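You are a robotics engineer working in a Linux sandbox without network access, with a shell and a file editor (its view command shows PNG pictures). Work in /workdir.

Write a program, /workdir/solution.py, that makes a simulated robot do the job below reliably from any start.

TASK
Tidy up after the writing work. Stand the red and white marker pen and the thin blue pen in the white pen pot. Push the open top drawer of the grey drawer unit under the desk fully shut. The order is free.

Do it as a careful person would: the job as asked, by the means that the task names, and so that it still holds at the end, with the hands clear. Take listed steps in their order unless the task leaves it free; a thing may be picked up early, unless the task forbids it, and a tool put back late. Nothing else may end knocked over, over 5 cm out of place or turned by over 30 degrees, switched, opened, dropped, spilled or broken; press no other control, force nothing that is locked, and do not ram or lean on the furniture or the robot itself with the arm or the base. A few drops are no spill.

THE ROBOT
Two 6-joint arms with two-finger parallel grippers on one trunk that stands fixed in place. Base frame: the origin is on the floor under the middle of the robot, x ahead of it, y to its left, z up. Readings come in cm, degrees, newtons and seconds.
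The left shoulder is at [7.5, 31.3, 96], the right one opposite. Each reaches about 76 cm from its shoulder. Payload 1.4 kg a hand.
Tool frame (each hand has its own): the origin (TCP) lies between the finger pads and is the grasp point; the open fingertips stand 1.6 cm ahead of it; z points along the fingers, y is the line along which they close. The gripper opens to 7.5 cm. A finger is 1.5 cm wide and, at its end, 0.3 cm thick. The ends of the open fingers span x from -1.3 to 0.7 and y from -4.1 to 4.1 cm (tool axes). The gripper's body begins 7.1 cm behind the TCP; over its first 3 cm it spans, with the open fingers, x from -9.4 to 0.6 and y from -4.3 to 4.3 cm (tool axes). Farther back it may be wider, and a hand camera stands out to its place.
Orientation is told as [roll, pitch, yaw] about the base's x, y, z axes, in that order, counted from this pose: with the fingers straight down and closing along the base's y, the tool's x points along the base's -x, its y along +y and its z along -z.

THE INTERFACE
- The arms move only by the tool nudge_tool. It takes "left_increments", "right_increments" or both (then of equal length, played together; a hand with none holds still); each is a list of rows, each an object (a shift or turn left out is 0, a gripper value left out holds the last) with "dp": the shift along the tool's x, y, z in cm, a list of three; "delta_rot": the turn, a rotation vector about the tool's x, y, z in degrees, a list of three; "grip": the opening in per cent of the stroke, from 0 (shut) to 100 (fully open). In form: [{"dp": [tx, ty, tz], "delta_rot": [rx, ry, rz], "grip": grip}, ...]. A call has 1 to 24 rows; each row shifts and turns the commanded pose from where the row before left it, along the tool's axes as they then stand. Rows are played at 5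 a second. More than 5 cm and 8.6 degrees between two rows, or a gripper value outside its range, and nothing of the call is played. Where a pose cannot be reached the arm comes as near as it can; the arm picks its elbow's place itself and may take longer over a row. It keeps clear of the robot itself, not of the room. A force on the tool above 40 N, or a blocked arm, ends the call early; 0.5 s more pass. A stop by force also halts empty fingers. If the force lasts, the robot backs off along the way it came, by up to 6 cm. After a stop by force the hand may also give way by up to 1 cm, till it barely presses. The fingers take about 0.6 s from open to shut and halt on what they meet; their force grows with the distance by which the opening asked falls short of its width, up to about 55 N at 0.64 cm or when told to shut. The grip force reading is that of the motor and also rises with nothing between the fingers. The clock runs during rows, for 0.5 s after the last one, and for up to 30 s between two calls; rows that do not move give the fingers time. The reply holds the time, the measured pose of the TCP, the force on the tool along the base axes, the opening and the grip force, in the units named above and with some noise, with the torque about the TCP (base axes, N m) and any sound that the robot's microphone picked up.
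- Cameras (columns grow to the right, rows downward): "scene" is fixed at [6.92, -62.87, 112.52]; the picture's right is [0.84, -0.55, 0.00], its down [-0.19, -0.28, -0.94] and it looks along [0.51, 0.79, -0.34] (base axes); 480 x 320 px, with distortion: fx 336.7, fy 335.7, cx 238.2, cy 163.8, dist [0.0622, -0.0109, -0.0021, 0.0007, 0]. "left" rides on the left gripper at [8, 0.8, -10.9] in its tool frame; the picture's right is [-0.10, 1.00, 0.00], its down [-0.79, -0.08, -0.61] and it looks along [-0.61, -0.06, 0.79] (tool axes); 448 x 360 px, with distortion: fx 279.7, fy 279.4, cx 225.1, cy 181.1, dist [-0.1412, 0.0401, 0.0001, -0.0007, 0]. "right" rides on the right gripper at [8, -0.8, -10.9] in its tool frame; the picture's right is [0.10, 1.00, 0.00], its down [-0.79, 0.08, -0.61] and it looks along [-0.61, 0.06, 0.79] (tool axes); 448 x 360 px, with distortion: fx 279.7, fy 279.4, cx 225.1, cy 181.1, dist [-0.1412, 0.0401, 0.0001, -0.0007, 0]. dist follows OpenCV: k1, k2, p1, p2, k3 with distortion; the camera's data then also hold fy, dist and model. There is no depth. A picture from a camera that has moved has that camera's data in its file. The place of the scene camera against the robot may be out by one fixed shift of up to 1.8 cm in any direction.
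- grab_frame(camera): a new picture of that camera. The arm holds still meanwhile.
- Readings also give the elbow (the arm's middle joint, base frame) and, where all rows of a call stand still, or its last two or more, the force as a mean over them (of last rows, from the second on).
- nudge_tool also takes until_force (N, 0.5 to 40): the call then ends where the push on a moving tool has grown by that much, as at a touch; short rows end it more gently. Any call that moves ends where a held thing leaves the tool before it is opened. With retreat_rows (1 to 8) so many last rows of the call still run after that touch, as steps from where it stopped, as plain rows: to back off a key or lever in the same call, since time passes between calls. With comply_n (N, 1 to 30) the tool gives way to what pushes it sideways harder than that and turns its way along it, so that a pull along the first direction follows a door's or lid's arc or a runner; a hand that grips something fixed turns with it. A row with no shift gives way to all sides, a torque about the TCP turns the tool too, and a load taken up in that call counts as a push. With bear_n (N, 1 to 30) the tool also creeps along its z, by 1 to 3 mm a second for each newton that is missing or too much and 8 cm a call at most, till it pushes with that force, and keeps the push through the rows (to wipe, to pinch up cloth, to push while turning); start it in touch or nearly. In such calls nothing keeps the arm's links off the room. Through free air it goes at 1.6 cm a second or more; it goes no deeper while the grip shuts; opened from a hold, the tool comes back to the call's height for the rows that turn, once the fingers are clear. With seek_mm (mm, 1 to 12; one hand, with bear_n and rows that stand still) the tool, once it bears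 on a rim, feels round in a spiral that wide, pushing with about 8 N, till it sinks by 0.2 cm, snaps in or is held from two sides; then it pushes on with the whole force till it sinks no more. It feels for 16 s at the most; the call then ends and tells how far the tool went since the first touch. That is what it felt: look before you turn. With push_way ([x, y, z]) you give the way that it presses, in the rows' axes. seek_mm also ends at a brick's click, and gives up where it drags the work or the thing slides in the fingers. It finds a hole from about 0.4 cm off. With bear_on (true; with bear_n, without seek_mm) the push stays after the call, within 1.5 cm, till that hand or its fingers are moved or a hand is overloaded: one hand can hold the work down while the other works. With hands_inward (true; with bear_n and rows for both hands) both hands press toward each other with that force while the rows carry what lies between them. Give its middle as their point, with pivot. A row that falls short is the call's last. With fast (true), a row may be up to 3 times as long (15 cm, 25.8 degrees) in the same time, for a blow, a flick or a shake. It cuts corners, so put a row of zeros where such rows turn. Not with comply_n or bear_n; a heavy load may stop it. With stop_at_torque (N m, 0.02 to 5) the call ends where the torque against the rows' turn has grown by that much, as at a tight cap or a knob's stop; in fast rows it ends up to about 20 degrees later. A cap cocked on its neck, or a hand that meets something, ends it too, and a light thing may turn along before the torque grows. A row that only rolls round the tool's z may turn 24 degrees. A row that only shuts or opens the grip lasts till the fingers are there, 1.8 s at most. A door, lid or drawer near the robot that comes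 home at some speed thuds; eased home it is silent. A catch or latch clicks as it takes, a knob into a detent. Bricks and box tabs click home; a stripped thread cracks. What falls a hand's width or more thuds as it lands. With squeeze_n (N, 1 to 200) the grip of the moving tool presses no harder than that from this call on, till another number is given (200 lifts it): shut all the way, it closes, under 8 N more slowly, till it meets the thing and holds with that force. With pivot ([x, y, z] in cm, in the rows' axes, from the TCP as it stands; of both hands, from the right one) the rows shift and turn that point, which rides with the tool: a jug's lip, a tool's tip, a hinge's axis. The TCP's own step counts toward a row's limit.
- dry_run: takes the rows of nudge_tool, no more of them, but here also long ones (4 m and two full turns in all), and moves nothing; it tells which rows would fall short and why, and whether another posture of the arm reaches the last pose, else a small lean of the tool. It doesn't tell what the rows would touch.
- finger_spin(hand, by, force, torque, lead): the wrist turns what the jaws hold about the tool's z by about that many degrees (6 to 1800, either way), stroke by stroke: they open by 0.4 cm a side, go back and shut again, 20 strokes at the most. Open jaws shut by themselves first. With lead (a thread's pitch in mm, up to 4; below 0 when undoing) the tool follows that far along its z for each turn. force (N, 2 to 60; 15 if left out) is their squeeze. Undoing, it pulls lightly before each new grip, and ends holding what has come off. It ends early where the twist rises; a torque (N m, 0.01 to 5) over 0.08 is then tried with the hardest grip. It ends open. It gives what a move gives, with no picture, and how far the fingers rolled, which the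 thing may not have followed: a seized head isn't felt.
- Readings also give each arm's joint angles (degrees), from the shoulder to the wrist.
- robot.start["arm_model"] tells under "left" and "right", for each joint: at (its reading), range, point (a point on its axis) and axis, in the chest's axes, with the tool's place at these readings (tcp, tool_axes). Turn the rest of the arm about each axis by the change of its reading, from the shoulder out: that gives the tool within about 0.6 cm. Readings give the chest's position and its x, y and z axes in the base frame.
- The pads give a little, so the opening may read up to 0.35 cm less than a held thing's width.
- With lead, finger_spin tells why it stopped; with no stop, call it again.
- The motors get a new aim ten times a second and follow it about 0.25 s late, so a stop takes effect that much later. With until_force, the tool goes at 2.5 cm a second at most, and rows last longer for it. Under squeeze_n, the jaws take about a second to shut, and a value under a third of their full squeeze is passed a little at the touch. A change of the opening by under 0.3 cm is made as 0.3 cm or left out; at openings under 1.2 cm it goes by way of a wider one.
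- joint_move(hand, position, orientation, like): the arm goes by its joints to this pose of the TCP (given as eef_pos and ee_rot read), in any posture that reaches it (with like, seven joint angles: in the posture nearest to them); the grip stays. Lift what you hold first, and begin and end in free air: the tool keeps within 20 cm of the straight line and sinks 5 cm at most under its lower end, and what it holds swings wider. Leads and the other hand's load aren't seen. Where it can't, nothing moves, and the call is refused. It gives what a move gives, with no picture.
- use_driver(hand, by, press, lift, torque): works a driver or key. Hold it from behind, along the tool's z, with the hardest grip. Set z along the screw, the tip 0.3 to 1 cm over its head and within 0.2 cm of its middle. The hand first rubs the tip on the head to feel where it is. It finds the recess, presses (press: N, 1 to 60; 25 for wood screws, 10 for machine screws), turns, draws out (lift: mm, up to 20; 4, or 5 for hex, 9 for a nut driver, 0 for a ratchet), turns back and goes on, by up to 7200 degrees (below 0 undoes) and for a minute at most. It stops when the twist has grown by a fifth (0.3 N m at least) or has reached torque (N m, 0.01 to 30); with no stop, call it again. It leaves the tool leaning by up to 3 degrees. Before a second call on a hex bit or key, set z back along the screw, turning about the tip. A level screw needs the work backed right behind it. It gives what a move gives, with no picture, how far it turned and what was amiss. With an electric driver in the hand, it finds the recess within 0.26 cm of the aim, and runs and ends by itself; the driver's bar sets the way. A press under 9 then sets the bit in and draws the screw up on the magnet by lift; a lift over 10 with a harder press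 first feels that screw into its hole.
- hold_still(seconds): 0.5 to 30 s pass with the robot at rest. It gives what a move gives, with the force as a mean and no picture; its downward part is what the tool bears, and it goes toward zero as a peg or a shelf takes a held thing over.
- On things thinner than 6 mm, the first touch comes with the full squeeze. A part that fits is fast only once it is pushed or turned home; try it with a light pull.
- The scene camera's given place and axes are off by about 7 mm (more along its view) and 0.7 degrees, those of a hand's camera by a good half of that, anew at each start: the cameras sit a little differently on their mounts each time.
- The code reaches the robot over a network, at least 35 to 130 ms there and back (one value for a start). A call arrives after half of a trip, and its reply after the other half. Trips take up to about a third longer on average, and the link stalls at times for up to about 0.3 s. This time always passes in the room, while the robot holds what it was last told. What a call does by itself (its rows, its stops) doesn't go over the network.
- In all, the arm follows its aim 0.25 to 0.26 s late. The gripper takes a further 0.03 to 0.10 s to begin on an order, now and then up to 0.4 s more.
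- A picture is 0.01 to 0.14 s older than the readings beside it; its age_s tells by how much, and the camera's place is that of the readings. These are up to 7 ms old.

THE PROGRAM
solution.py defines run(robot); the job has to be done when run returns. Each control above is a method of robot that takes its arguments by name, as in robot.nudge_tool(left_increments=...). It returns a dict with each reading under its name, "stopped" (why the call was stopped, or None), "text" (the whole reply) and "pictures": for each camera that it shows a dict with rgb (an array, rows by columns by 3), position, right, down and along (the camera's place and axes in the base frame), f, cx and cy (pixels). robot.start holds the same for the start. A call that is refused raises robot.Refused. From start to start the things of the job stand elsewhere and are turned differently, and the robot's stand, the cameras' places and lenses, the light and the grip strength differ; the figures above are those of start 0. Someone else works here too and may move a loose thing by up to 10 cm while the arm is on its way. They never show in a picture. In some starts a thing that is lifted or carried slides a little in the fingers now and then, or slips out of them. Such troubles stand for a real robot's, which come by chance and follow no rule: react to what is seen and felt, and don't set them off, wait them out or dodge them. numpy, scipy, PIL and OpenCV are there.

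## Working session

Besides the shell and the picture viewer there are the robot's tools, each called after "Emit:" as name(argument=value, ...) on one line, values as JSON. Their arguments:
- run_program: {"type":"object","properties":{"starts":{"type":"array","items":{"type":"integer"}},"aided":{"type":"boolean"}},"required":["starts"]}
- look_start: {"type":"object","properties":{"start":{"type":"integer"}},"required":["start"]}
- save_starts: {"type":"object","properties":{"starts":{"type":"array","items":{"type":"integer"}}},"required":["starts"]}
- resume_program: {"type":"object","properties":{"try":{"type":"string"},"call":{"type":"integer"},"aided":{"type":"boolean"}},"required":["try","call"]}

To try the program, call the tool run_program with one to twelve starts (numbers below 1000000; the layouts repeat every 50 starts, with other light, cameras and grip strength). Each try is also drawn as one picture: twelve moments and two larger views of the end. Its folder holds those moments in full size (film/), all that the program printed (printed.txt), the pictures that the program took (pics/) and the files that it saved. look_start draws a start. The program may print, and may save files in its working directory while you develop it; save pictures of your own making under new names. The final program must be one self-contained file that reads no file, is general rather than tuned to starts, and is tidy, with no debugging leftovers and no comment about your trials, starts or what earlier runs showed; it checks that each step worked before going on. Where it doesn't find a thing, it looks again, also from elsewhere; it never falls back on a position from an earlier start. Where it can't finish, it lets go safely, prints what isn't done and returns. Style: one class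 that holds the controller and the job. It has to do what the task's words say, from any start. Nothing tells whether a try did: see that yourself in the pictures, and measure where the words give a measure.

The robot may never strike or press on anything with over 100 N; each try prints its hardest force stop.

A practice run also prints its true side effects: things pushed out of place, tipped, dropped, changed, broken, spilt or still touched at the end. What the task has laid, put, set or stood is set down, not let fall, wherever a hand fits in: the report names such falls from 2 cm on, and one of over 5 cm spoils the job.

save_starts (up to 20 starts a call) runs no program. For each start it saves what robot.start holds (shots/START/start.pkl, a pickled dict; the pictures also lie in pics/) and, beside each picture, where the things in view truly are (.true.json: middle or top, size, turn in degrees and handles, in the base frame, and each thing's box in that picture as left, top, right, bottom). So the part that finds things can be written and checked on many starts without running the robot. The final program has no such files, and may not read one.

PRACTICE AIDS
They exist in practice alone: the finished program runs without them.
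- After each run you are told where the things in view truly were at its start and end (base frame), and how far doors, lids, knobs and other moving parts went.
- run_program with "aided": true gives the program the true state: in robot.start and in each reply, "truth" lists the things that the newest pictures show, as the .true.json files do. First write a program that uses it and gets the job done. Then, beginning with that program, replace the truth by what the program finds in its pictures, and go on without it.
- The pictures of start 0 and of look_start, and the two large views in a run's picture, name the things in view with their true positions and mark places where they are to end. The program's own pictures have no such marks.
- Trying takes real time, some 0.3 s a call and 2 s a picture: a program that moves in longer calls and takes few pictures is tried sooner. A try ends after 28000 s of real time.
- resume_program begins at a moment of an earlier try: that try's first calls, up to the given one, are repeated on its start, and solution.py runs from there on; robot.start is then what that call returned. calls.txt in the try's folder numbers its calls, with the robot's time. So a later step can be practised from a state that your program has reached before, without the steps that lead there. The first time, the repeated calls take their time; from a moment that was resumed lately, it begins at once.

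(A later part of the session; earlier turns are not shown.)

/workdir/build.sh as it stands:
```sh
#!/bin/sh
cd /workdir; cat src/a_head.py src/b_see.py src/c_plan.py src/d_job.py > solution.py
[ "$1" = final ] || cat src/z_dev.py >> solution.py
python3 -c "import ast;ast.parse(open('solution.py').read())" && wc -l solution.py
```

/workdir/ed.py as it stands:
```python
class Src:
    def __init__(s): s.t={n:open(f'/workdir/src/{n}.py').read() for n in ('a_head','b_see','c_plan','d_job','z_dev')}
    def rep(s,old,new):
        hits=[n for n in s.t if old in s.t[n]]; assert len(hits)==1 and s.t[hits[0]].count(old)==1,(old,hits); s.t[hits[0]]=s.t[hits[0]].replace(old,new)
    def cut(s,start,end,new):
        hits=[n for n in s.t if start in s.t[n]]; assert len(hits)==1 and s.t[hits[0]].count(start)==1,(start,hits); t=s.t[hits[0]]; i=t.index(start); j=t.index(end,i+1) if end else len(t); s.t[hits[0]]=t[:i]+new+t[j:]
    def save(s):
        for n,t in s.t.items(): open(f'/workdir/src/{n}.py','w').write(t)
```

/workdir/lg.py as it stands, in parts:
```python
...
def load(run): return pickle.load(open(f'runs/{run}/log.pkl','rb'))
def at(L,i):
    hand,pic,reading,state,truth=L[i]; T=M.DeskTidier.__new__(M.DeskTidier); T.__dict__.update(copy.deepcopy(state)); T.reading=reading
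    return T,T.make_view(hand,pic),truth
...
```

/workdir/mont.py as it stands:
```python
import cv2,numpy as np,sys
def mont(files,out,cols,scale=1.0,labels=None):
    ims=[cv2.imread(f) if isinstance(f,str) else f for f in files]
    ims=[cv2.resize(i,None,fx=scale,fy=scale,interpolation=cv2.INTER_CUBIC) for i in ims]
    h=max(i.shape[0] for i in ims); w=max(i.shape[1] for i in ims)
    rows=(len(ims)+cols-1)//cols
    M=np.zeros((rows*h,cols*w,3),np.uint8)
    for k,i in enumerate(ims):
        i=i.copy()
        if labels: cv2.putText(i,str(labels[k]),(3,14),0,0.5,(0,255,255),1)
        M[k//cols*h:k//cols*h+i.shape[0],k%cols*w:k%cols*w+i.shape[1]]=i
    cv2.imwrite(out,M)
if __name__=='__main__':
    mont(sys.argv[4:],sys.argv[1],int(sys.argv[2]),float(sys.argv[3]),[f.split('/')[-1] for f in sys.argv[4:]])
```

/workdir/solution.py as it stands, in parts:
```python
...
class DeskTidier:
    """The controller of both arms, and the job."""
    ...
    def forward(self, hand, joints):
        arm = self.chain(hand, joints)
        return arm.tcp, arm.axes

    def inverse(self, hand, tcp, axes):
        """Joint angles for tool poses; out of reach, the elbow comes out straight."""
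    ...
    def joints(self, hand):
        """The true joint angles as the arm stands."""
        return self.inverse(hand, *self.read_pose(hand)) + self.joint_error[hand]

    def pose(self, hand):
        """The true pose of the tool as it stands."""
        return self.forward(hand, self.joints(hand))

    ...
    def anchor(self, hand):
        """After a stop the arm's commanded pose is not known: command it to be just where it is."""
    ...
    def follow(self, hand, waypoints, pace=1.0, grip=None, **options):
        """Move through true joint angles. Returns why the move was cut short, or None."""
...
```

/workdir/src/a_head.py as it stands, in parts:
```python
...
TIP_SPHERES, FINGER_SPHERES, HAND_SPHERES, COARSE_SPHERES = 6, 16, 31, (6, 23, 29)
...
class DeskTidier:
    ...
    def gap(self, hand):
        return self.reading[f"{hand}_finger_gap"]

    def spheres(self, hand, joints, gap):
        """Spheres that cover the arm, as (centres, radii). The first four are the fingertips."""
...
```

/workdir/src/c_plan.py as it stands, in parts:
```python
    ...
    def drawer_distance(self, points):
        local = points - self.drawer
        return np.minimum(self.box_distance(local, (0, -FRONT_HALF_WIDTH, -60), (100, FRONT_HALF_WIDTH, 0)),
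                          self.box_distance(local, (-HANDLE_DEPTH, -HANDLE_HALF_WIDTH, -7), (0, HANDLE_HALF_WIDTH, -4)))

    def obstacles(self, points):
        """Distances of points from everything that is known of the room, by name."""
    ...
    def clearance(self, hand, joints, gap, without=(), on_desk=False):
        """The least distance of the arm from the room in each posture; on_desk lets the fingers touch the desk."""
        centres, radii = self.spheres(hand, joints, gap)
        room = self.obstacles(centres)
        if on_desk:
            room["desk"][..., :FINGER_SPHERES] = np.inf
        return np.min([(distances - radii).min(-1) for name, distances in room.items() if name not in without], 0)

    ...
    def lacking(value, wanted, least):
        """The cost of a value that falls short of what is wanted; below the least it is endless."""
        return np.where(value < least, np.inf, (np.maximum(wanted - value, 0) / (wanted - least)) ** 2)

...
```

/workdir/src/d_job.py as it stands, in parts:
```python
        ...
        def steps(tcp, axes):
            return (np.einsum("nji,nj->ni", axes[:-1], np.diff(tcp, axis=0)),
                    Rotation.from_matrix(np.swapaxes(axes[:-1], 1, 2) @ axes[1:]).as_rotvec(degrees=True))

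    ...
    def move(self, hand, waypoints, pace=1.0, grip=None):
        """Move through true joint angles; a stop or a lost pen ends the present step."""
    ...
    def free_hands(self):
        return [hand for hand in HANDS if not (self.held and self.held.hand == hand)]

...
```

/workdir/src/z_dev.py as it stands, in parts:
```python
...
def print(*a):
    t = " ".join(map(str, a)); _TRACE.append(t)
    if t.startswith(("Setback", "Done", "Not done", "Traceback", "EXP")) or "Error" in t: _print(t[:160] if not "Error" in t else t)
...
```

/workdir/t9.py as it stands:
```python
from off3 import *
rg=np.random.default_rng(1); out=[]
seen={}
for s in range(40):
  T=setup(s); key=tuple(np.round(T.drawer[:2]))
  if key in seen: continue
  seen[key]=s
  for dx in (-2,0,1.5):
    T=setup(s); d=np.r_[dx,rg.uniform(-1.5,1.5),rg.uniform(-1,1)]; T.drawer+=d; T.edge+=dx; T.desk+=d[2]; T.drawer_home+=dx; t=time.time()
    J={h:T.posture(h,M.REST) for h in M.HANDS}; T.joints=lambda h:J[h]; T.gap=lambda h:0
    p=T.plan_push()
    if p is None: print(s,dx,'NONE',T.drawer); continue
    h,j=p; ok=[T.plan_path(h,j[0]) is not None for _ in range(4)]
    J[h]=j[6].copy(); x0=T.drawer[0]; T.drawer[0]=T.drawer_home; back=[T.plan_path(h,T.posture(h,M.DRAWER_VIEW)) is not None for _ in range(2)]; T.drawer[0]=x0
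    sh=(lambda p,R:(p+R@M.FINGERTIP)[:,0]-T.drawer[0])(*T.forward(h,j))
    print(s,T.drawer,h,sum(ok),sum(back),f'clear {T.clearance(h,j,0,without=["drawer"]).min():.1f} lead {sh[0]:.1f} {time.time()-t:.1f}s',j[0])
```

Emit:
run_program(starts=[36,37,38,39,52,65,66,79,80,82,61,50], aided=true)

```text
start 36: the program ran to its end; ended at 299 s after 150 calls; force stops 0; side effects: none; picture: runs/020_start36/film.png
truly, at the start (base frame, cm): marker pen middle [64.8, 16.5, 76.9], turned 59.0 degrees; pen pot middle [49.8, 12.1, 80.9], turned 55.0 degrees; pen middle [65.4, -13.5, 76.5], turned -134.0 degrees; top drawer unit drawer middle [51.3, -1.0, 50.3], slid to 28.0 (shut 0.0, open 45.5); bench video light middle [36.0, -64.6, 99.7], turned -36.0 degrees; memory stick cap middle [73.9, 15.8, 76.5], turned -85.0 degrees; memory stick middle [76.2, 16.0, 76.5], turned -85.0 degrees; water bottle middle [81.0, -22.0, 86.6], turned -90.0 degrees; lid middle [81.0, -22.0, 97.0], turned -90.0 degrees; cd case middle [82.0, 32.0, 76.5], turned -91.0 degrees; cd case lid middle [82.7, 32.0, 76.9], turned to -0.0 degrees (shut 0.0, open 175.0)
truly, at the end (base frame, cm): marker pen middle [51.3, 12.1, 82.8], turned -15.0 degrees; pen pot middle [49.8, 12.1, 80.9], turned 55.0 degrees; pen middle [47.9, 11.1, 83.1], turned -174.0 degrees; top drawer unit drawer middle [79.3, -1.0, 50.3], slid to -0.0 (shut 0.0, open 45.5); bench video light middle [36.0, -64.6, 99.7], turned -36.0 degrees; memory stick cap middle [73.9, 20.3, 76.5], turned -85.0 degrees; lid middle [81.0, -22.0, 97.0], turned -90.0 degrees
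truly, parts that move: top drawer unit drawer slides from 0 (shut) to 455 (open) mm: 280 at the start, -0 to 280 on the way, -0 at the end; cd case lid turns from 0 (shut) to 175 (open) degrees: -0 at the start, -0 to -0 on the way, -0 at the end; cd case lid turns from 0 (shut) to 175 (open) degrees: -0 at the start, -0 to -0 on the way, -0 at the end; cd stop button slides from 0 (shut) to 2 (open) mm: -0 at the start, -0 to -0 on the way, -0 at the end; cd case lid turns from 0 (shut) to 175 (open) degrees: -0 at the start, -0 to -0 on the way, -0 at the end
Setback: the blue pen has left the fingers.
Done: both pens stand in the pot, the drawer is shut.

start 37: the program ran to its end; ended at 275 s after 137 calls; force stops 0; side effects: none; picture: runs/020_start37/film.png
truly, at the start (base frame, cm): marker pen middle [45.3, 29.4, 76.9], turned 54.0 degrees; pen pot middle [52.5, 10.4, 80.9], turned 36.0 degrees; pen middle [52.3, -17.0, 76.5], turned -151.0 degrees; top drawer unit drawer middle [46.3, -1.0, 50.3], slid to 28.0 (shut 0.0, open 45.5); memory stick cap middle [68.9, 20.3, 76.5], turned -85.0 degrees; memory stick cap middle [68.9, 15.8, 76.5], turned -85.0 degrees; memory stick middle [71.2, 20.5, 76.5], turned -85.0 degrees; bench video light middle [31.0, -64.6, 99.7], turned -36.0 degrees; water bottle middle [76.0, -22.0, 86.6], turned -90.0 degrees; memory stick middle [71.2, 16.0, 76.5], turned -85.0 degrees; lid middle [76.0, -22.0, 97.0], turned -90.0 degrees; cd case middle [77.0, 32.0, 76.5], turned -91.0 degrees; cd case lid middle [77.7, 32.0, 76.9], turned to -0.0 degrees (shut 0.0, open 175.0); mug middle [73.0, 5.0, 80.7], turned -70.0 degrees; cd case middle [73.5, 53.0, 76.5], turned -87.0 degrees; cd case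 lid middle [74.2, 53.0, 76.9], turned to -0.0 degrees (shut 0.0, open 175.0)
truly, at the end (base frame, cm): marker pen middle [54.1, 10.3, 82.9], turned -8.0 degrees; pen pot middle [52.5, 10.4, 80.9], turned 36.0 degrees; pen middle [52.4, 11.1, 82.3], turned -130.0 degrees; lid middle [76.0, -22.0, 97.0], turned -90.0 degrees; memory stick cap middle [68.9, 20.3, 76.5], turned -85.0 degrees; memory stick cap middle [68.9, 15.8, 76.5], turned -85.0 degrees; water bottle middle [76.0, -22.0, 86.6], turned -90.0 degrees; memory stick middle [71.2, 20.5, 76.5], turned -85.0 degrees; bench video light middle [31.0, -64.6, 99.7], turned -36.0 degrees; memory stick middle [71.2, 16.0, 76.5], turned -85.0 degrees
truly, parts that move: top drawer unit drawer slides from 0 (shut) to 455 (open) mm: 280 at the start, -0 to 280 on the way, -0 at the end; cd case lid turns from 0 (shut) to 175 (open) degrees: -0 at the start, -0 to -0 on the way, -0 at the end; cd case lid turns from 0 (shut) to 175 (open) degrees: -0 at the start, -0 to -0 on the way, -0 at the end; middle drawer unit drawer slides from 0 (shut) to 455 (open) mm: 0 at the start, 0 to 0 on the way, 0 at the end; cd case lid turns from 0 (shut) to 175 (open) degrees: -0 at the start, -0 to -0 on the way, -0 at the end; cd stop button slides from 0 (shut) to 2 (open) mm: -0 at the start, -0 to -0 on the way, -0 at the end
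Setback: the blue pen is no longer between the fingers.
Done: both pens stand in the pot, the drawer is shut.

start 38: the program ran to its end; ended at 273 s after 124 calls; force stops 0; side effects: none; picture: runs/020_start38/film.png
truly, at the start (base frame, cm): marker pen middle [63.0, 26.7, 76.9], turned 169.0 degrees; pen pot middle [61.2, 12.2, 80.9], turned 136.0 degrees; pen middle [53.9, -0.1, 76.5], turned -151.0 degrees; top drawer unit drawer middle [51.3, 4.0, 50.3], slid to 28.0 (shut 0.0, open 45.5); bench video light middle [36.0, -59.6, 99.7], turned -36.0 degrees; memory stick cap middle [73.9, 25.3, 76.5], turned -85.0 degrees; memory stick cap middle [73.9, 20.8, 76.5], turned -85.0 degrees; memory stick middle [76.2, 25.5, 76.5], turned -85.0 degrees; memory stick middle [76.2, 21.0, 76.5], turned -85.0 degrees; mug middle [78.0, 10.0, 80.7], turned -70.0 degrees; cd case middle [82.0, 37.0, 76.5], turned -91.0 degrees; water bottle middle [81.0, -17.0, 86.6], turned -90.0 degrees; lid middle [81.0, -17.0, 97.0], turned -90.0 degrees; cd case lid middle [82.7, 37.0, 76.9], turned to -0.0 degrees (shut 0.0, open 175.0)
truly, at the end (base frame, cm): marker pen middle [61.8, 12.0, 83.1], turned -74.0 degrees; pen pot middle [61.6, 11.9, 80.9], turned 140.0 degrees; pen middle [59.2, 10.6, 83.3], turned 167.0 degrees; top drawer unit drawer middle [79.3, 4.0, 50.3], slid to -0.0 (shut 0.0, open 45.5); bench video light middle [36.0, -59.6, 99.7], turned -36.0 degrees; memory stick cap middle [73.9, 25.3, 76.5], turned -85.0 degrees; memory stick cap middle [73.9, 20.8, 76.5], turned -85.0 degrees
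truly, parts that move: top drawer unit drawer slides from 0 (shut) to 455 (open) mm: 280 at the start, -0 to 280 on the way, -0 at the end; cd case lid turns from 0 (shut) to 175 (open) degrees: -0 at the start, -0 to -0 on the way, -0 at the end; cd case lid turns from 0 (shut) to 175 (open) degrees: -0 at the start, -0 to -0 on the way, -0 at the end; cd case lid turns from 0 (shut) to 175 (open) degrees: -0 at the start, -0 to -0 on the way, -0 at the end; cd stop button slides from 0 (shut) to 2 (open) mm: -0 at the start, -0 to -0 on the way, -0 at the end
Done: both pens stand in the pot, the drawer is shut.

start 39: the program ran to its end; ended at 346 s after 175 calls; force stops 0; side effects: none; picture: runs/020_start39/film.png
truly, at the start (base frame, cm): marker pen middle [50.8, 9.5, 76.9], turned -110.0 degrees; pen pot middle [65.0, 6.7, 80.9], turned -126.0 degrees; pen middle [54.3, -15.5, 76.5], turned 51.0 degrees; top drawer unit drawer middle [51.3, -1.0, 50.3], slid to 28.0 (shut 0.0, open 45.5); bench video light middle [36.0, -64.6, 99.7], turned -36.0 degrees; memory stick cap middle [73.9, 20.3, 76.5], turned -85.0 degrees; memory stick cap middle [73.9, 15.8, 76.5], turned -85.0 degrees; memory stick middle [76.2, 20.5, 76.5], turned -85.0 degrees; memory stick middle [76.2, 16.0, 76.5], turned -85.0 degrees; water bottle middle [81.0, -22.0, 86.6], turned -90.0 degrees; lid middle [81.0, -22.0, 97.0], turned -90.0 degrees; cd case middle [82.0, 32.0, 76.5], turned -91.0 degrees; cd case lid middle [82.7, 32.0, 76.9], turned to -0.0 degrees (shut 0.0, open 175.0)
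truly, at the end (base frame, cm): marker pen middle [66.7, 6.9, 83.0], turned 178.0 degrees; pen pot middle [65.1, 6.7, 80.9], turned -125.0 degrees; pen middle [65.0, 6.0, 83.5], turned -110.0 degrees; top drawer unit drawer middle [79.3, -1.0, 50.3], slid to -0.0 (shut 0.0, open 45.5); bench video light middle [36.0, -64.6, 99.7], turned -36.0 degrees; memory stick cap middle [73.9, 20.3, 76.5], turned -85.0 degrees; lid middle [81.0, -22.0, 97.0], turned -90.0 degrees; memory stick cap middle [73.9, 15.8, 76.5], turned -85.0 degrees
truly, parts that move: top drawer unit drawer slides from 0 (shut) to 455 (open) mm: 280 at the start, -0 to 280 on the way, -0 at the end; cd case lid turns from 0 (shut) to 175 (open) degrees: -0 at the start, -0 to -0 on the way, -0 at the end; cd stop button slides from 0 (shut) to 2 (open) mm: -0 at the start, -0 to -0 on the way, -0 at the end; cd case lid turns from 0 (shut) to 175 (open) degrees: -0 at the start, -0 to -0 on the way, -0 at the end; cd case lid turns from 0 (shut) to 175 (open) degrees: -0 at the start, -0 to -0 on the way, -0 at the end
Setback: the blue pen has left the fingers.
Done: both pens stand in the pot, the drawer is shut.

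start 52: the program ran to its end; ended at 306 s after 140 calls; force stops 0; side effects: none; picture: runs/020_start52/film.png
truly, at the start (base frame, cm): marker pen middle [60.2, 11.4, 76.9], turned -96.0 degrees; pen pot middle [70.2, 6.2, 80.9], turned 160.0 degrees; pen middle [63.2, -14.1, 76.5], turned -98.0 degrees; top drawer unit drawer middle [56.3, -1.0, 50.3], slid to 28.0 (shut 0.0, open 45.5); bench video light middle [41.0, -64.6, 99.7], turned -36.0 degrees; memory stick cap middle [78.9, 20.3, 76.5], turned -85.0 degrees; memory stick cap middle [78.9, 15.8, 76.5], turned -85.0 degrees; memory stick middle [81.2, 20.5, 76.5], turned -85.0 degrees
truly, at the end (base frame, cm): marker pen middle [71.7, 6.2, 83.0], turned -178.0 degrees; pen pot middle [70.2, 6.2, 80.9], turned 160.0 degrees; pen middle [69.1, 5.9, 82.5], turned 135.0 degrees; top drawer unit drawer middle [84.3, -1.0, 50.3], slid to -0.0 (shut 0.0, open 45.5); bench video light middle [41.0, -64.6, 99.7], turned -36.0 degrees
truly, parts that move: top drawer unit drawer slides from 0 (shut) to 455 (open) mm: 280 at the start, -0 to 280 on the way, -0 at the end; middle drawer unit drawer slides from 0 (shut) to 455 (open) mm: 0 at the start, 0 to 0 on the way, 0 at the end; cd case lid turns from 0 (shut) to 175 (open) degrees: -0 at the start, -0 to -0 on the way, -0 at the end; cd case lid turns from 0 (shut) to 175 (open) degrees: -0 at the start, -0 to -0 on the way, -0 at the end; cd case lid turns from 0 (shut) to 175 (open) degrees: -0 at the start, -0 to -0 on the way, -0 at the end
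Done: both pens stand in the pot, the drawer is shut.

start 65: the program ran to its end; ended at 324 s after 164 calls; force stops 0; side effects: none; picture: runs/020_start65/film.png
truly, at the start (base frame, cm): marker pen middle [63.7, 24.8, 76.9], turned -115.0 degrees; pen pot middle [69.2, 6.1, 80.9], turned 115.0 degrees; pen middle [66.9, -8.2, 76.5], turned 59.0 degrees; top drawer unit drawer middle [56.3, 4.0, 50.3], slid to 28.0 (shut 0.0, open 45.5); bench video light middle [41.0, -59.6, 99.7], turned -36.0 degrees; memory stick cap middle [78.9, 25.3, 76.5], turned -85.0 degrees; memory stick cap middle [78.9, 20.8, 76.5], turned -85.0 degrees; memory stick middle [81.2, 25.5, 76.5], turned -85.0 degrees; memory stick middle [81.2, 21.0, 76.5], turned -85.0 degrees
truly, at the end (base frame, cm): marker pen middle [69.7, 5.4, 83.1], turned -29.0 degrees; pen pot middle [69.2, 6.1, 80.9], turned 115.0 degrees; pen middle [66.8, 6.7, 83.3], turned 20.0 degrees; top drawer unit drawer middle [84.3, 4.0, 50.3], slid to -0.0 (shut 0.0, open 45.5)
truly, parts that move: top drawer unit drawer slides from 0 (shut) to 455 (open) mm: 280 at the start, -0 to 280 on the way, -0 at the end; middle drawer unit drawer slides from 0 (shut) to 455 (open) mm: 0 at the start, 0 to 0 on the way, 0 at the end; cd case lid turns from 0 (shut) to 175 (open) degrees: -0 at the start, -0 to -0 on the way, -0 at the end; cd case lid turns from 0 (shut) to 175 (open) degrees: -0 at the start, -0 to -0 on the way, -0 at the end; cd case lid turns from 0 (shut) to 175 (open) degrees: -0 at the start, -0 to -0 on the way, -0 at the end; cd stop button slides from 0 (shut) to 2 (open) mm: -0 at the start, -0 to -0 on the way, -0 at the end
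Done: both pens stand in the pot, the drawer is shut.

start 66: the program ran to its end; ended at 309 s after 153 calls; force stops 0; side effects: none; picture: runs/020_start66/film.png
truly, at the start (base frame, cm): marker pen middle [60.1, 31.2, 76.9], turned 148.0 degrees; pen pot middle [70.7, 5.3, 80.9], turned 16.0 degrees; pen middle [63.3, -6.0, 76.5], turned 20.0 degrees; top drawer unit drawer middle [56.3, -1.0, 50.3], slid to 28.0 (shut 0.0, open 45.5); bench video light middle [41.0, -64.6, 99.7], turned -36.0 degrees
truly, at the end (base frame, cm): marker pen middle [73.6, 5.3, 83.0], turned 136.0 degrees; pen pot middle [71.4, 5.3, 80.9], turned 17.0 degrees; pen middle [71.0, 5.7, 82.3], turned 129.0 degrees; top drawer unit drawer middle [84.3, -1.0, 50.3], slid to -0.0 (shut 0.0, open 45.5); bench video light middle [41.0, -64.6, 99.7], turned -36.0 degrees
truly, parts that move: top drawer unit drawer slides from 0 (shut) to 455 (open) mm: 280 at the start, -0 to 280 on the way, -0 at the end; cd case lid turns from 0 (shut) to 175 (open) degrees: -0 at the start, -0 to -0 on the way, -0 at the end; cd case lid turns from 0 (shut) to 175 (open) degrees: -0 at the start, -0 to -0 on the way, -0 at the end; cd case lid turns from 0 (shut) to 175 (open) degrees: -0 at the start, -0 to -0 on the way, -0 at the end; cd stop button slides from 0 (shut) to 2 (open) mm: -0 at the start, -0 to -0 on the way, -0 at the end; cd case lid turns from 0 (shut) to 175 (open) degrees: -0 at the start, -0 to -0 on the way, -0 at the end
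Done: both pens stand in the pot, the drawer is shut.

start 79: the program ran to its end; ended at 248 s after 124 calls; force stops 0; side effects: none; picture: runs/020_start79/film.png
truly, at the start (base frame, cm): marker pen middle [57.4, 3.6, 76.9], turned -86.0 degrees; pen pot middle [45.5, 8.2, 80.9], turned 40.0 degrees; pen middle [50.6, -17.1, 76.5], turned 48.0 degrees; top drawer unit drawer middle [46.3, -6.0, 50.3], slid to 28.0 (shut 0.0, open 45.5); memory stick cap middle [68.9, 15.3, 76.5], turned -85.0 degrees; water bottle middle [76.0, -27.0, 86.6], turned -90.0 degrees; memory stick cap middle [68.9, 10.8, 76.5], turned -85.0 degrees; memory stick middle [71.2, 15.5, 76.5], turned -85.0 degrees; lid middle [76.0, -27.0, 97.0], turned -90.0 degrees; cd case middle [77.0, 27.0, 76.5], turned -91.0 degrees; memory stick middle [71.2, 11.0, 76.5], turned -85.0 degrees; cd case middle [73.5, 48.0, 76.5], turned -87.0 degrees; cd case lid middle [77.7, 27.0, 76.9], turned to -0.0 degrees (shut 0.0, open 175.0); cd case lid middle [74.2, 48.0, 76.9], turned to -0.0 degrees (shut 0.0, open 175.0); bench video light middle [31.0, -69.6, 99.7], turned -36.0 degrees; mug middle [73.0, 0.0, 80.7], turned -70.0 degrees
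truly, at the end (base frame, cm): marker pen middle [47.2, 9.0, 83.0], turned 172.0 degrees; pen pot middle [45.5, 8.2, 80.9], turned 40.0 degrees; pen middle [45.5, 8.6, 82.3], turned -108.0 degrees; lid middle [76.0, -27.0, 97.0], turned -90.0 degrees; water bottle middle [76.0, -27.0, 86.6], turned -90.0 degrees; memory stick cap middle [68.9, 15.3, 76.5], turned -85.0 degrees; memory stick cap middle [68.9, 10.8, 76.5], turned -85.0 degrees; memory stick middle [71.2, 15.5, 76.5], turned -85.0 degrees
truly, parts that move: top drawer unit drawer slides from 0 (shut) to 455 (open) mm: 280 at the start, -0 to 280 on the way, -0 at the end; cd case lid turns from 0 (shut) to 175 (open) degrees: -0 at the start, -0 to -0 on the way, -0 at the end; cd case lid turns from 0 (shut) to 175 (open) degrees: -0 at the start, -0 to -0 on the way, -0 at the end; cd case lid turns from 0 (shut) to 175 (open) degrees: -0 at the start, -0 to -0 on the way, -0 at the end
Done: both pens stand in the pot, the drawer is shut.

start 80: the program ran to its end; ended at 285 s after 141 calls; force stops 0; side effects: none; picture: runs/020_start80/film.png
truly, at the start (base frame, cm): marker pen middle [60.8, 20.8, 76.9], turned 20.0 degrees; pen pot middle [60.7, 6.8, 80.9], turned -57.0 degrees; pen middle [59.6, -7.7, 76.5], turned 4.0 degrees; top drawer unit drawer middle [56.3, 4.0, 50.3], slid to 28.0 (shut 0.0, open 45.5); bench video light middle [41.0, -59.6, 99.7], turned -36.0 degrees; memory stick cap middle [78.9, 25.3, 76.5], turned -85.0 degrees; memory stick cap middle [78.9, 20.8, 76.5], turned -85.0 degrees; memory stick middle [81.2, 25.5, 76.5], turned -85.0 degrees; memory stick middle [81.2, 21.0, 76.5], turned -85.0 degrees
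truly, at the end (base frame, cm): marker pen middle [62.0, 7.1, 83.0], turned 11.0 degrees; pen pot middle [60.8, 6.8, 80.9], turned -57.0 degrees; pen middle [59.7, 6.9, 82.3], turned -71.0 degrees; top drawer unit drawer middle [84.3, 4.0, 50.3], slid to -0.0 (shut 0.0, open 45.5); bench video light middle [41.0, -59.6, 99.7], turned -36.0 degrees
truly, parts that move: top drawer unit drawer slides from 0 (shut) to 455 (open) mm: 280 at the start, -0 to 280 on the way, -0 at the end; middle drawer unit drawer slides from 0 (shut) to 455 (open) mm: 0 at the start, 0 to 0 on the way, 0 at the end; cd case lid turns from 0 (shut) to 175 (open) degrees: -0 at the start, -0 to -0 on the way, -0 at the end; cd stop button slides from 0 (shut) to 2 (open) mm: -0 at the start, -0 to -0 on the way, -0 at the end
Setback: the marker is no longer between the fingers.
Done: both pens stand in the pot, the drawer is shut.

start 82: the program ran to its end; ended at 318 s after 149 calls; force stops 0; side effects: none; picture: runs/020_start82/film.png
truly, at the start (base frame, cm): marker pen middle [54.6, 23.1, 76.9], turned 91.0 degrees; pen pot middle [63.9, 3.1, 80.9], turned 141.0 degrees; pen middle [70.5, -11.9, 76.5], turned 116.0 degrees; top drawer unit drawer middle [56.3, -6.0, 50.3], slid to 28.0 (shut 0.0, open 45.5); bench video light middle [41.0, -69.6, 99.7], turned -36.0 degrees; memory stick cap middle [78.9, 15.3, 76.5], turned -85.0 degrees
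truly, at the end (base frame, cm): marker pen middle [65.6, 2.8, 83.0], turned -178.0 degrees; pen pot middle [63.9, 3.1, 80.9], turned 141.0 degrees; pen middle [64.7, 3.6, 83.2], turned -31.0 degrees; top drawer unit drawer middle [84.3, -6.0, 50.3], slid to -0.0 (shut 0.0, open 45.5)
truly, parts that move: top drawer unit drawer slides from 0 (shut) to 455 (open) mm: 280 at the start, -0 to 280 on the way, -0 at the end; middle drawer unit drawer slides from 0 (shut) to 455 (open) mm: 0 at the start, 0 to 0 on the way, 0 at the end; cd case lid turns from 0 (shut) to 175 (open) degrees: -0 at the start, -0 to -0 on the way, -0 at the end; cd case lid turns from 0 (shut) to 175 (open) degrees: -0 at the start, -0 to -0 on the way, -0 at the end; cd case lid turns from 0 (shut) to 175 (open) degrees: -0 at the start, -0 to -0 on the way, -0 at the end
Done: both pens stand in the pot, the drawer is shut.

start 61: the program ran to its end; ended at 267 s after 118 calls; force stops 2, the hardest at 40 N; side effects: none; picture: runs/020_start61/film.png
truly, at the start (base frame, cm): marker pen middle [46.4, 28.0, 76.9], turned 37.0 degrees; pen pot middle [59.9, 7.5, 80.9], turned 61.0 degrees; pen middle [54.0, -15.0, 76.5], turned -12.0 degrees; top drawer unit drawer middle [46.3, -1.0, 50.3], slid to 28.0 (shut 0.0, open 45.5); memory stick cap middle [68.9, 20.3, 76.5], turned -85.0 degrees; memory stick middle [71.2, 20.5, 76.5], turned -85.0 degrees; memory stick middle [71.2, 16.0, 76.5], turned -85.0 degrees; water bottle middle [76.0, -22.0, 86.6], turned -90.0 degrees; bench video light middle [31.0, -64.6, 99.7], turned -36.0 degrees; lid middle [76.0, -22.0, 97.0], turned -90.0 degrees; cd case middle [77.0, 32.0, 76.5], turned -91.0 degrees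; cd case lid middle [77.7, 32.0, 76.9], turned to -0.0 degrees (shut 0.0, open 175.0); mug middle [73.0, 5.0, 80.7], turned -70.0 degrees; cd case middle [73.5, 53.0, 76.5], turned -87.0 degrees; cd case lid middle [74.2, 53.0, 76.9], turned to -0.0 degrees (shut 0.0, open 175.0); headphones middle [85.0, -39.0, 79.7], turned -90.0 degrees
truly, at the end (base frame, cm): marker pen middle [61.0, 8.0, 82.9], turned 1.0 degrees; pen pot middle [59.6, 7.9, 80.9], turned 59.0 degrees; pen middle [58.7, 8.3, 82.2], turned -78.0 degrees; top drawer unit drawer middle [74.3, -1.0, 50.3], slid to -0.0 (shut 0.0, open 45.5); lid middle [76.0, -22.0, 97.0], turned -90.0 degrees; memory stick cap middle [68.9, 20.3, 76.5], turned -85.0 degrees; memory stick cap middle [68.9, 15.8, 76.5], turned -85.0 degrees; water bottle middle [76.0, -22.0, 86.6], turned -90.0 degrees; memory stick middle [71.2, 20.5, 76.5], turned -85.0 degrees; bench video light middle [31.0, -64.6, 99.7], turned -36.0 degrees; memory stick middle [71.2, 16.0, 76.5], turned -85.0 degrees
truly, parts that move: top drawer unit drawer slides from 0 (shut) to 455 (open) mm: 280 at the start, -0 to 280 on the way, -0 at the end; cd case lid turns from 0 (shut) to 175 (open) degrees: -0 at the start, -0 to -0 on the way, -0 at the end; cd case lid turns from 0 (shut) to 175 (open) degrees: -0 at the start, -0 to -0 on the way, -0 at the end; middle drawer unit drawer slides from 0 (shut) to 455 (open) mm: 0 at the start, 0 to 0 on the way, 0 at the end; cd case lid turns from 0 (shut) to 175 (open) degrees: -0 at the start, -0 to -0 on the way, -0 at the end; cd stop button slides from 0 (shut) to 2 (open) mm: -0 at the start, -0 to -0 on the way, -0 at the end
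Setback: the right arm was stopped: stopped in row 2 (right hand): the force on the tool passed its limit at 40 N (the readings are from after the stop); the co
Setback: the right arm was stopped: stopped in row 23 (right hand): the force on the tool passed its limit at 40 N (the readings are from after the stop); the c
Done: both pens stand in the pot, the drawer is shut.

start 50: the program ran to its end; ended at 270 s after 135 calls; force stops 0; side effects: none; picture: runs/020_start50/film.png
truly, at the start (base frame, cm): marker pen middle [50.8, 30.8, 76.9], turned 23.0 degrees; pen pot middle [59.6, 2.6, 80.9], turned -84.0 degrees; pen middle [66.1, -9.1, 76.5], turned -17.0 degrees; top drawer unit drawer middle [51.3, -1.0, 50.3], slid to 28.0 (shut 0.0, open 45.5); bench video light middle [36.0, -64.6, 99.7], turned -36.0 degrees; water bottle middle [81.0, -22.0, 86.6], turned -90.0 degrees; lid middle [81.0, -22.0, 97.0], turned -90.0 degrees
truly, at the end (base frame, cm): marker pen middle [61.5, 2.4, 82.9], turned -14.0 degrees; pen pot middle [59.9, 2.6, 80.9], turned -85.0 degrees; pen middle [57.6, 1.3, 83.4], turned 57.0 degrees; top drawer unit drawer middle [79.3, -1.0, 50.3], slid to -0.0 (shut 0.0, open 45.5); bench video light middle [36.0, -64.6, 99.7], turned -36.0 degrees; memory stick cap middle [73.9, 20.3, 76.5], turned -85.0 degrees; lid middle [81.0, -22.0, 97.0], turned -90.0 degrees
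truly, parts that move: top drawer unit drawer slides from 0 (shut) to 455 (open) mm: 280 at the start, -0 to 280 on the way, -0 at the end; cd case lid turns from 0 (shut) to 175 (open) degrees: -0 at the start, -0 to -0 on the way, -0 at the end; cd case lid turns from 0 (shut) to 175 (open) degrees: -0 at the start, -0 to -0 on the way, -0 at the end; cd stop button slides from 0 (shut) to 2 (open) mm: -0 at the start, -0 to -0 on the way, -0 at the end; cd play button slides from 0 (shut) to 2 (open) mm: -0 at the start, -0 to -0 on the way, -0 at the end; cd case lid turns from 0 (shut) to 175 (open) degrees: -0 at the start, -0 to -0 on the way, -0 at the end
Setback: the marker is no longer between the fingers.
Done: both pens stand in the pot, the drawer is shut.
```

```bash
cd /workdir && head -24 runs/020_start61/trace.txt | cut -c1-280; grep -n "40 N" runs/020_start61/calls.txt | cut -c1-300; sed -n 28,42p runs/020_start61/calls.txt | cut -c1-200; ls runs/020_start61/film
```

```text
   calibrate: 998 [-0.8  1.  -0.7  1.   1.1 -1.7] [-1.2  1.3 -0.2  2.3  0.7 -1.6]
   find_drawer: {place=[25.1 -1.7 56.7] fit=0.77 support=0.59 seen=1.00}
   find_lying: marker 12 {place=[46.2 27.7 75.2 34.6] fit=1.10 support=0.76 seen=1.00}
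   find_lying: blue pen 12 {place=[ 53.7 -15.8  75.2 347.3] fit=0.90 support=0.74 seen=1.00}
   survey: pot [59.3  6.7 75.2] TRUE [59.9, 7.5, 80.9] 61.0 edge 38.799999999999955 drawer [25.1 -1.7 56.7] marker [46.2 27.7 75.2 34.6] TRUE [46.4, 28.0, 76.9] 37.0 blue pen [ 53.7 -15.8  75.2 347.3] TRUE [54.0, -15.0, 76.5] -12.0
[42] >> shut_drawer ()
   send right 2 rows {} -> stopped in row 2 (right hand): the force on the tool passed its limit  tcp [ 20.4 -15.4  54.1] off [0. 0. 0.] F [-0.3, 1.2, 1.4] gap 0.0 gf 0.0 joints [ 45.7  74.4 122.2 -13.2   4.3 -18.5]
Setback: the right arm was stopped: stopped in row 2 (right hand): the force on the tool passed its limit at 40 N (the readings are from after the stop); the commanded pose is now the measured one.
[63] >> shut_drawer ()
   anchor: right set() tcp [ 20.5 -15.4  54.1] off [0.1 0.  0. ] F [-0.3, 0.3, 0.9] gap 0.0 gf 0.0
   send right 23 rows {} -> stopped in row 23 (right hand): the force on the tool passed its limit tcp [ 20.4 -15.8  54.5] off [0. 0. 0.] F [-1.0, -0.6, 2.5] gap 0.0 gf 0.1 joints [ 30.7  75.3 132.9 -25.4   1.8  83.9]
Setback: the right arm was stopped: stopped in row 23 (right hand): the force on the tool passed its limit at 40 N (the readings are from after the stop); the commanded pose is now the measured one.
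[76] >> shut_drawer ()
   anchor: right set() tcp [ 20.4 -15.7  54.4] off [ 0.  0. -0.] F [1.6, 0.3, -0.5] gap 0.0 gf 0.2
   settle: trim [0. 0. 0. 0. 0. 0.] tcp [ 21.1 -15.7  54.6] off [-0.1  0.1  0.1] F [-0.4, 0.4, 0.3] gap 0.0 gf 0.0
   send right 65 rows {'until_force': 17} -> None tcp [ 48.5 -16.2  52.5] off [-1.2 -0.7 -0.9] F [-4.3, -1.2, 3.8] gap 0.0 gf 0.0 joints [ 37.5 109.9  78.7 -66.1 -45.4 -77.7]
   send right 46 rows {'until_force': 12} -> stopped in row 14 (right hand): the force on the tool changed by as mu tcp [ 50.5 -15.5  53.1] off [0. 0. 0.] F [1.7, 1.2, -1.9] gap 0.0 gf 0.1 joints [ 36.3 110.6  74.1 -65.6 -44.2 -79.3]
   send right 37 rows {'until_force': 12} -> stopped in row 8 (right hand): the force on the tool changed by as muc tcp [ 50.5 -15.7  52.9] off [0. 0. 0.] F [-0.1, 0.6, 0.0] gap 0.0 gf 0.1 joints [ 36.  110.6  74.3 -65.2 -43.6 -79.5]
   send right 37 rows {'until_force': 18} -> stopped in row 9 (right hand): the force on the tool changed by as muc tcp [ 50.5 -15.8  52.8] off [0. 0. 0.] F [-0.7, 0.3, -0.2] gap 0.0 gf 0.0 joints [ 36.1 110.8  73.7 -64.  -44.6 -79.8]
   anchor: right set() tcp [ 32.4 -16.   53.8] off [ 0. -0. -0.] F [-1.2, -0.5, -1.0] gap 0.0 gf 0.1
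   look #12 right
   find_drawer: None
[128] >> pick_up (marker)
   plan_grip: (left,[  1.   1. -10.   0.   0.],0.00)
28 63.2 s nudge_tool
29 68.5 s joint_move
30 76.4 s nudge_tool
31 81.5 s joint_move
32 89.7 s nudge_tool
33 90.4 s nudge_tool
34 95.8 s nudge_tool
35 101.3 s nudge_tool
36 105.5 s nudge_tool
37 109.0 s nudge_tool
38 111.1 s nudge_tool
39 113.4 s nudge_tool
40 117.6 s nudge_tool
41 118.4 s joint_move
42 124.1 s nudge_tool
00_0s.png
01_21s.png
02_37s.png
03_68s.png
04_81s.png
05_101s.png
06_118s.png
07_142s.png
08_160s.png
09_199s.png
10_226s.png
11_267s.png
```

```bash
cd /workdir && python3 -c "
import cv2,numpy as np
a=[cv2.imread(f'runs/020_start61/film/{n}.png') for n in ('03_68s','04_81s')]; print(a[0].shape)
cv2.imwrite('v/l.png',np.hstack(a))"; sed -n 24,28p runs/020_start61/calls.txt; ls runs/020_start61
```

```text
(400, 640, 3)
24 39.6 s nudge_tool
25 39.7 s grab_frame
26 42.2 s nudge_tool
27 61.9 s nudge_tool
28 63.2 s nudge_tool
calls.txt
film
film.png
log.pkl
pics
printed.txt
solution.py
trace.txt
```

View /workdir/v/l.png

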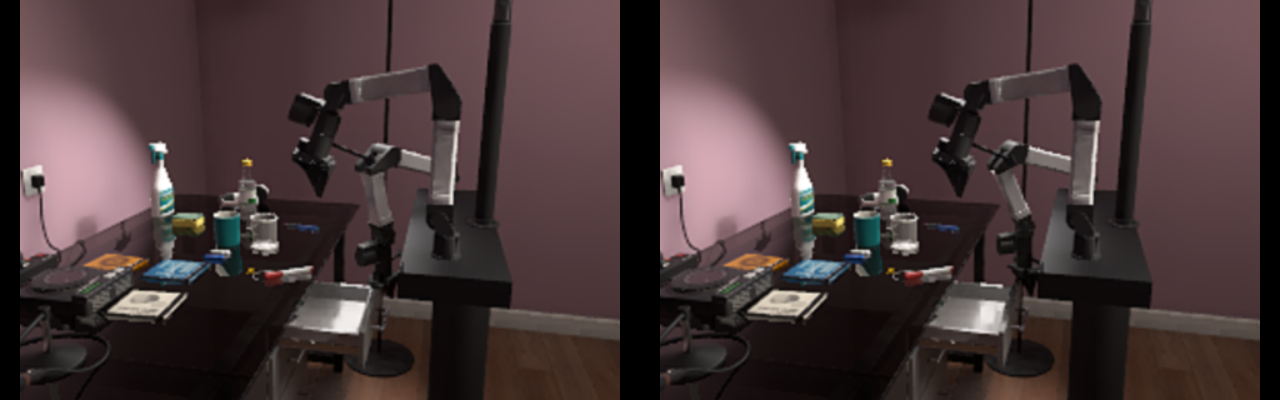

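```bash
cd /workdir && ./build.sh final && cat >> solution.py <<'EOF'


def run(robot):
    np.set_printoptions(precision=1, suppress=True, linewidth=200)
    import pickle
    T = DeskTidier.__new__(DeskTidier)
    T.robot, T.reading, T.adrift, T.held = robot, robot.start, set(), None
    T.base = {"left": np.array([7.5, 31.3, 96.0]), "right": np.array([7.5, -31.3, 96.0])}
    T.joint_error = {"left": np.zeros(6), "right": np.array([-1.2, 1.3, -0.2, 2.3, 0.7, -1.6])}
    T.command, T.aim, T.trim = {}, {}, {}
    T.anchor("right")
    a = T.joints("right"); print(a)
    b = T.inverse("right", np.array([21.1, -15.7, 54.6]), T.forward("right", np.array([30.7, 75.3, 132.9, -25.4, 1.8, 83.9]))[1])
    def show(tag, r): print(tag, r and r[:30], T.pose("right")[0], T.reading["right_contact_force"], T.reading["right_torque"])
    for s in np.linspace(0, 1, 6)[1:]:
        show("slow", T.follow("right", a + s * (b - a), 0.3))
    for pace in (1, 1, 0.5):
        for goal in (a, b):
            if T.adrift: T.anchor("right")
            show(pace, T.follow("right", goal, pace))
EOF
```

```text
1468 solution.py
```

Emit:
resume_program(try="020_start61", call=29)

```text
start 61: the program ran to its end; ended at 125 s after 14 calls; force stops 1, the hardest at 40 N; side effects: pedestal drawer3 is still touched; picture: runs/021_start61/film.png
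truly, at the start (base frame, cm): marker pen middle [46.4, 28.0, 76.9], turned 37.0 degrees; pen pot middle [59.9, 7.5, 80.9], turned 61.0 degrees; pen middle [54.0, -15.0, 76.5], turned -12.0 degrees; top drawer unit drawer middle [46.3, -1.0, 50.3], slid to 28.0 (shut 0.0, open 45.5); memory stick cap middle [68.9, 20.3, 76.5], turned -85.0 degrees; memory stick middle [71.2, 20.5, 76.5], turned -85.0 degrees; memory stick middle [71.2, 16.0, 76.5], turned -85.0 degrees; water bottle middle [76.0, -22.0, 86.6], turned -90.0 degrees; bench video light middle [31.0, -64.6, 99.7], turned -36.0 degrees; lid middle [76.0, -22.0, 97.0], turned -90.0 degrees; cd case middle [77.0, 32.0, 76.5], turned -91.0 degrees; cd case lid middle [77.7, 32.0, 76.9], turned to -0.0 degrees (shut 0.0, open 175.0); mug middle [73.0, 5.0, 80.7], turned -70.0 degrees; cd case middle [73.5, 53.0, 76.5], turned -87.0 degrees; cd case lid middle [74.2, 53.0, 76.9], turned to -0.0 degrees (shut 0.0, open 175.0); headphones middle [85.0, -39.0, 79.7], turned -90.0 degrees
truly, at the end (base frame, cm): marker pen middle [46.4, 28.0, 76.9], turned 37.0 degrees; pen pot middle [59.9, 7.5, 80.9], turned 61.0 degrees; pen middle [54.0, -15.0, 76.5], turned -12.0 degrees; top drawer unit drawer middle [46.9, -1.0, 50.3], slid to 27.35 (shut 0.0, open 45.5); eraser middle [53.8, -10.9, 49.6], turned -109.0 degrees; memory stick cap middle [68.9, 20.3, 76.5], turned -85.0 degrees; memory stick middle [71.2, 20.5, 76.5], turned -85.0 degrees; memory stick middle [71.2, 16.0, 76.5], turned -85.0 degrees
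truly, parts that move: top drawer unit drawer slides from 0 (shut) to 455 (open) mm: 280 at the start, 273.5 to 280 on the way, 273.5 at the end; cd case lid turns from 0 (shut) to 175 (open) degrees: -0 at the start, -0 to -0 on the way, -0 at the end; cd case lid turns from 0 (shut) to 175 (open) degrees: -0 at the start, -0 to -0 on the way, -0 at the end
[ 50.1  74.3 122.3 -13.6   4.  -14.4]
slow None [ 19.7 -15.8  54.2] [-1.1, -0.5, 2.2] [0.03, -0.07, 0.0]
slow None [ 18.8 -16.1  54.4] [-0.8, 0.0, -1.2] [0.05, -0.04, 0.04]
slow None [ 18.9 -15.9  54.5] [-0.7, 1.5, -2.8] [0.01, 0.06, 0.01]
slow None [ 19.6 -15.7  54.5] [0.0, 0.9, -2.4] [-0.03, 0.02, 0.01]
slow None [ 20.6 -15.7  54.6] [-0.7, 1.3, -1.4] [-0.05, -0.06, 0.04]
1 None [ 20.8 -15.6  54.2] [0.2, -0.8, -0.5] [0.0, -0.04, 0.0]
1 None [ 20.6 -15.7  54.6] [-2.7, 1.9, -1.1] [-0.06, -0.16, 0.04]
1 None [ 20.8 -15.5  54.2] [-0.6, -0.6, 1.1] [0.01, -0.11, -0.04]
1 None [ 20.6 -15.7  54.6] [-0.7, 1.1, -0.8] [-0.06, -0.09, 0.04]
0.5 None [ 20.8 -15.4  54.3] [0.6, 0.1, 1.0] [0.01, -0.02, -0.01]
0.5 None [ 20.7 -15.5  54.7] [-0.2, 1.0, -1.2] [0.03, -0.01, 0.06]
```

```bash
cd /workdir && ./build.sh && cat > /tmp/e2.py <<'EOF'
import sys,time; sys.path.insert(0,'/workdir')
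from lg import *
L=load('020_start61'); T,_,_=at(L,12)
T.drawer=np.array([25.1,-1.7,56.7])
for j in ([45.7,74.4,122.2,-13.2,4.3,-18.5],[30.7,75.3,132.9,-25.4,1.8,83.9]):
    c,r=T.spheres('right',np.array(j),0); d=T.drawer_distance(c)-r; k=np.argsort(d)[:5]; print(k,d[k],c[k[0]]); print({n:round((v-r).min(),1) for n,v in T.obstacles(c).items()})
EOF
python3 /tmp/e2.py; grep -n "finger\b\|profile" design.py | head
```

```text
1549 solution.py
[15 11 13  9 10] [1.74 2.02 2.07 2.73 2.91] [ 23.87 -11.74  59.15]
{'robot': np.float64(4.0), 'desk': np.float64(6.6), 'clutter': np.float64(38.0), 'drawer': np.float64(1.7), 'pot': np.float64(25.9), 'marker': np.float64(29.7), 'blue pen': np.float64(16.9)}
[10 14 12 11 15] [1.82 1.96 2.56 2.62 2.83] [ 22.7  -17.87  57.01]
{'robot': np.float64(3.3), 'desk': np.float64(5.5), 'clutter': np.float64(34.7), 'drawer': np.float64(1.8), 'pot': np.float64(29.6), 'marker': np.float64(37.9), 'blue pen': np.float64(14.3)}
```

```bash
cd /workdir && cat > /tmp/p4.py <<'EOF'
from ed import Src
S=Src()
S.rep('''                    + 3 * self.lacking(drawer[..., FINGER_SPHERES:].min((1, 2)), 4, 0.5)
''','''                    + 8 * self.lacking(drawer[:, 0].min(1), 4, -shifts[0] / 2)
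                    + 3 * self.lacking(drawer[..., FINGER_SPHERES:].min((1, 2)), 4, 0.5)
''')
S.rep('''((4, 4), (3, 2.5), (2, 1.5), (1, 0.5))''','''((5.5, 4), (4, 3), (3, 2), (2, 1))''')
S.rep('''    def follow(self, hand, waypoints, pace=1.0, grip=None, **options):
        """Move through true joint angles. Returns why the move was cut short, or None."""
''','''    def follow(self, hand, waypoints, pace=1.0, grip=None, wary=False, **options):
        """Move through true joint angles; if wary, slowly near the room. Returns why it was cut short, or None."""
''')
S.rep('''        shifts, turns = steps(*self.forward(hand, joints))
''','''        if wary:
            pace = pace * np.clip(self.clearance(hand, joints[1:], self.gap(hand)) / 4 - 0.75, 0.3, 1)
        shifts, turns = steps(*self.forward(hand, joints))
''')
S.rep('''    def move(self, hand, waypoints, pace=1.0, grip=None):''','''    def move(self, hand, waypoints, pace, **options):''')
S.rep('''        reason = self.follow(hand, waypoints, pace, grip)''','''        reason = self.follow(hand, waypoints, pace, **options)''')
S.rep('''1.0 if hand in self.free_hands() else 0.7, grip)''','''1.0 if hand in self.free_hands() else 0.7, grip=grip, wary=True)''')
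S.save()
EOF
python3 /tmp/p4.py; grep -n "self.move(" src/*.py | cut -c1-190; ./build.sh; sed -i 's/for dx in (-2,0,1.5)/for dx in (-1,1.5)/; s/range(4)\]/range(2)]/; s/print(s,T.drawer,h,/print(s,T.drawer,h,f"stand {T.clearance(h,j[0],0):.1f} end {sh[-1]:.1f}",/' t9.py; python3 t9.py | cut -c1-110
```

```text
src/d_job.py:69:        self.move(hand, self.inverse(hand, start + shares * (tcp - start), start_axes @ self.turn(shares * turn)), pace)
src/d_job.py:84:        self.move(hand, waypoints, 1.0 if hand in self.free_hands() else 0.7, grip=grip, wary=True)
src/d_job.py:93:            self.move(hand, self.aim[hand], 0.3)
src/d_job.py:121:            self.move(hand, way, 0.4)
src/d_job.py:238:        self.move(hand, postures[stations <= max(reached - 2, stations[0])][::-1][:6], 0.6)
1552 solution.py
0 [29.5 -1.  57.9] left stand 1.7 end 32.0 2 2 clear 1.6 lead -5.5 9.1s [ -33.1   77.7  138.   -42.3    5.7 -1
0 [32.  -2.1 57.9] right stand 2.4 end 32.0 2 2 clear 2.2 lead -5.5 4.3s [ 19.5  82.3 139.3 -53.5  -1.8 108.6]
2 [34.5 -1.6 56.8] left stand 4.3 end 32.0 2 2 clear 0.7 lead -5.5 3.5s [-45.2  75.1 121.2 -25.1  10.6  36. ]
2 [37.  -0.  56.8] left stand 1.8 end 29.0 2 2 clear 0.9 lead -2.0 4.9s [-42.3  93.  123.  -74.2  17.3  50.3]
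4 [29.5  4.1 56.1] left stand 1.2 end 32.0 2 2 clear 1.1 lead -5.5 14.4s [-24.5  94.7 138.5 -71.9   5.7 -93.4]
4 [32.   4.8 57.1] left stand 2.2 end 32.0 2 2 clear 2.1 lead -5.5 2.9s [-38.6  79.9 133.  -43.6  11.2  41.7]
10 [29.5 -6.5 57.6] right stand 2.1 end 32.0 2 2 clear 2.0 lead -5.5 4.2s [ 38.1  72.6 135.3 -31.9  -3.1 -45.1
10 [32.  -6.6 56.9] right stand 1.9 end 32.0 2 2 clear 1.8 lead -5.5 3.7s [ 30.1  83.1 138.1 -51.2   2.1 -98.2
11 [24.5 -2.1 56.8] left stand 0.1 end 32.0 2 1 clear 0.1 lead -5.5 12.6s [ -43.4   75.5  138.   -35.6    0.4 
11 [27.  -1.9 56.5] right stand 1.4 end 32.0 2 2 clear 1.1 lead -5.5 5.9s [ 51.1  73.1 126.2 -17.2   1.1 -49.6
15 [34.5  4.8 56.6] left stand 1.3 end 32.0 2 2 clear 1.0 lead -5.5 2.6s [-43.5  87.8 130.3 -55.8  20.9  51.8]
15 [37.  4. 58.] left stand 2.4 end 32.0 2 2 clear 1.0 lead -5.5 2.5s [-40.6  82.7 129.4 -50.9  20.   54.7]
29 [24.5 -4.6 57.4] right stand 0.6 end 30.0 2 0 clear 0.6 lead -3.0 20.8s [ 36.8  77.5 139.7 -39.7  -9.3 107.
29 [27.  -5.9 56.6] right stand 1.1 end 32.0 2 2 clear 1.1 lead -5.5 6.5s [ 44.   74.5 134.3 -26.6   1.4 -66. 
32 [34.5 -7.  57.9] right stand 2.0 end 32.0 2 2 clear 2.0 lead -5.5 3.2s [ 27.5  85.3 137.7 -64.4  -3.3 -63.2
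32 [37.  -6.  56.2] right stand 2.6 end 30.0 2 2 clear 0.5 lead -3.0 4.0s [ 26.1  80.2 128.  -50.   -2.5 -57.9
34 [ 29.5 -10.6  57.6] right stand 2.5 end 32.0 2 2 clear 1.8 lead -5.5 4.7s [ 29.1  73.6 138.3 -31.9   0.  -7
34 [ 32.  -10.7  57.8] right stand 2.7 end 32.0 2 2 clear 2.6 lead -5.5 7.4s [  5.   84.3 139.7 -55.1  -2.2  9
```

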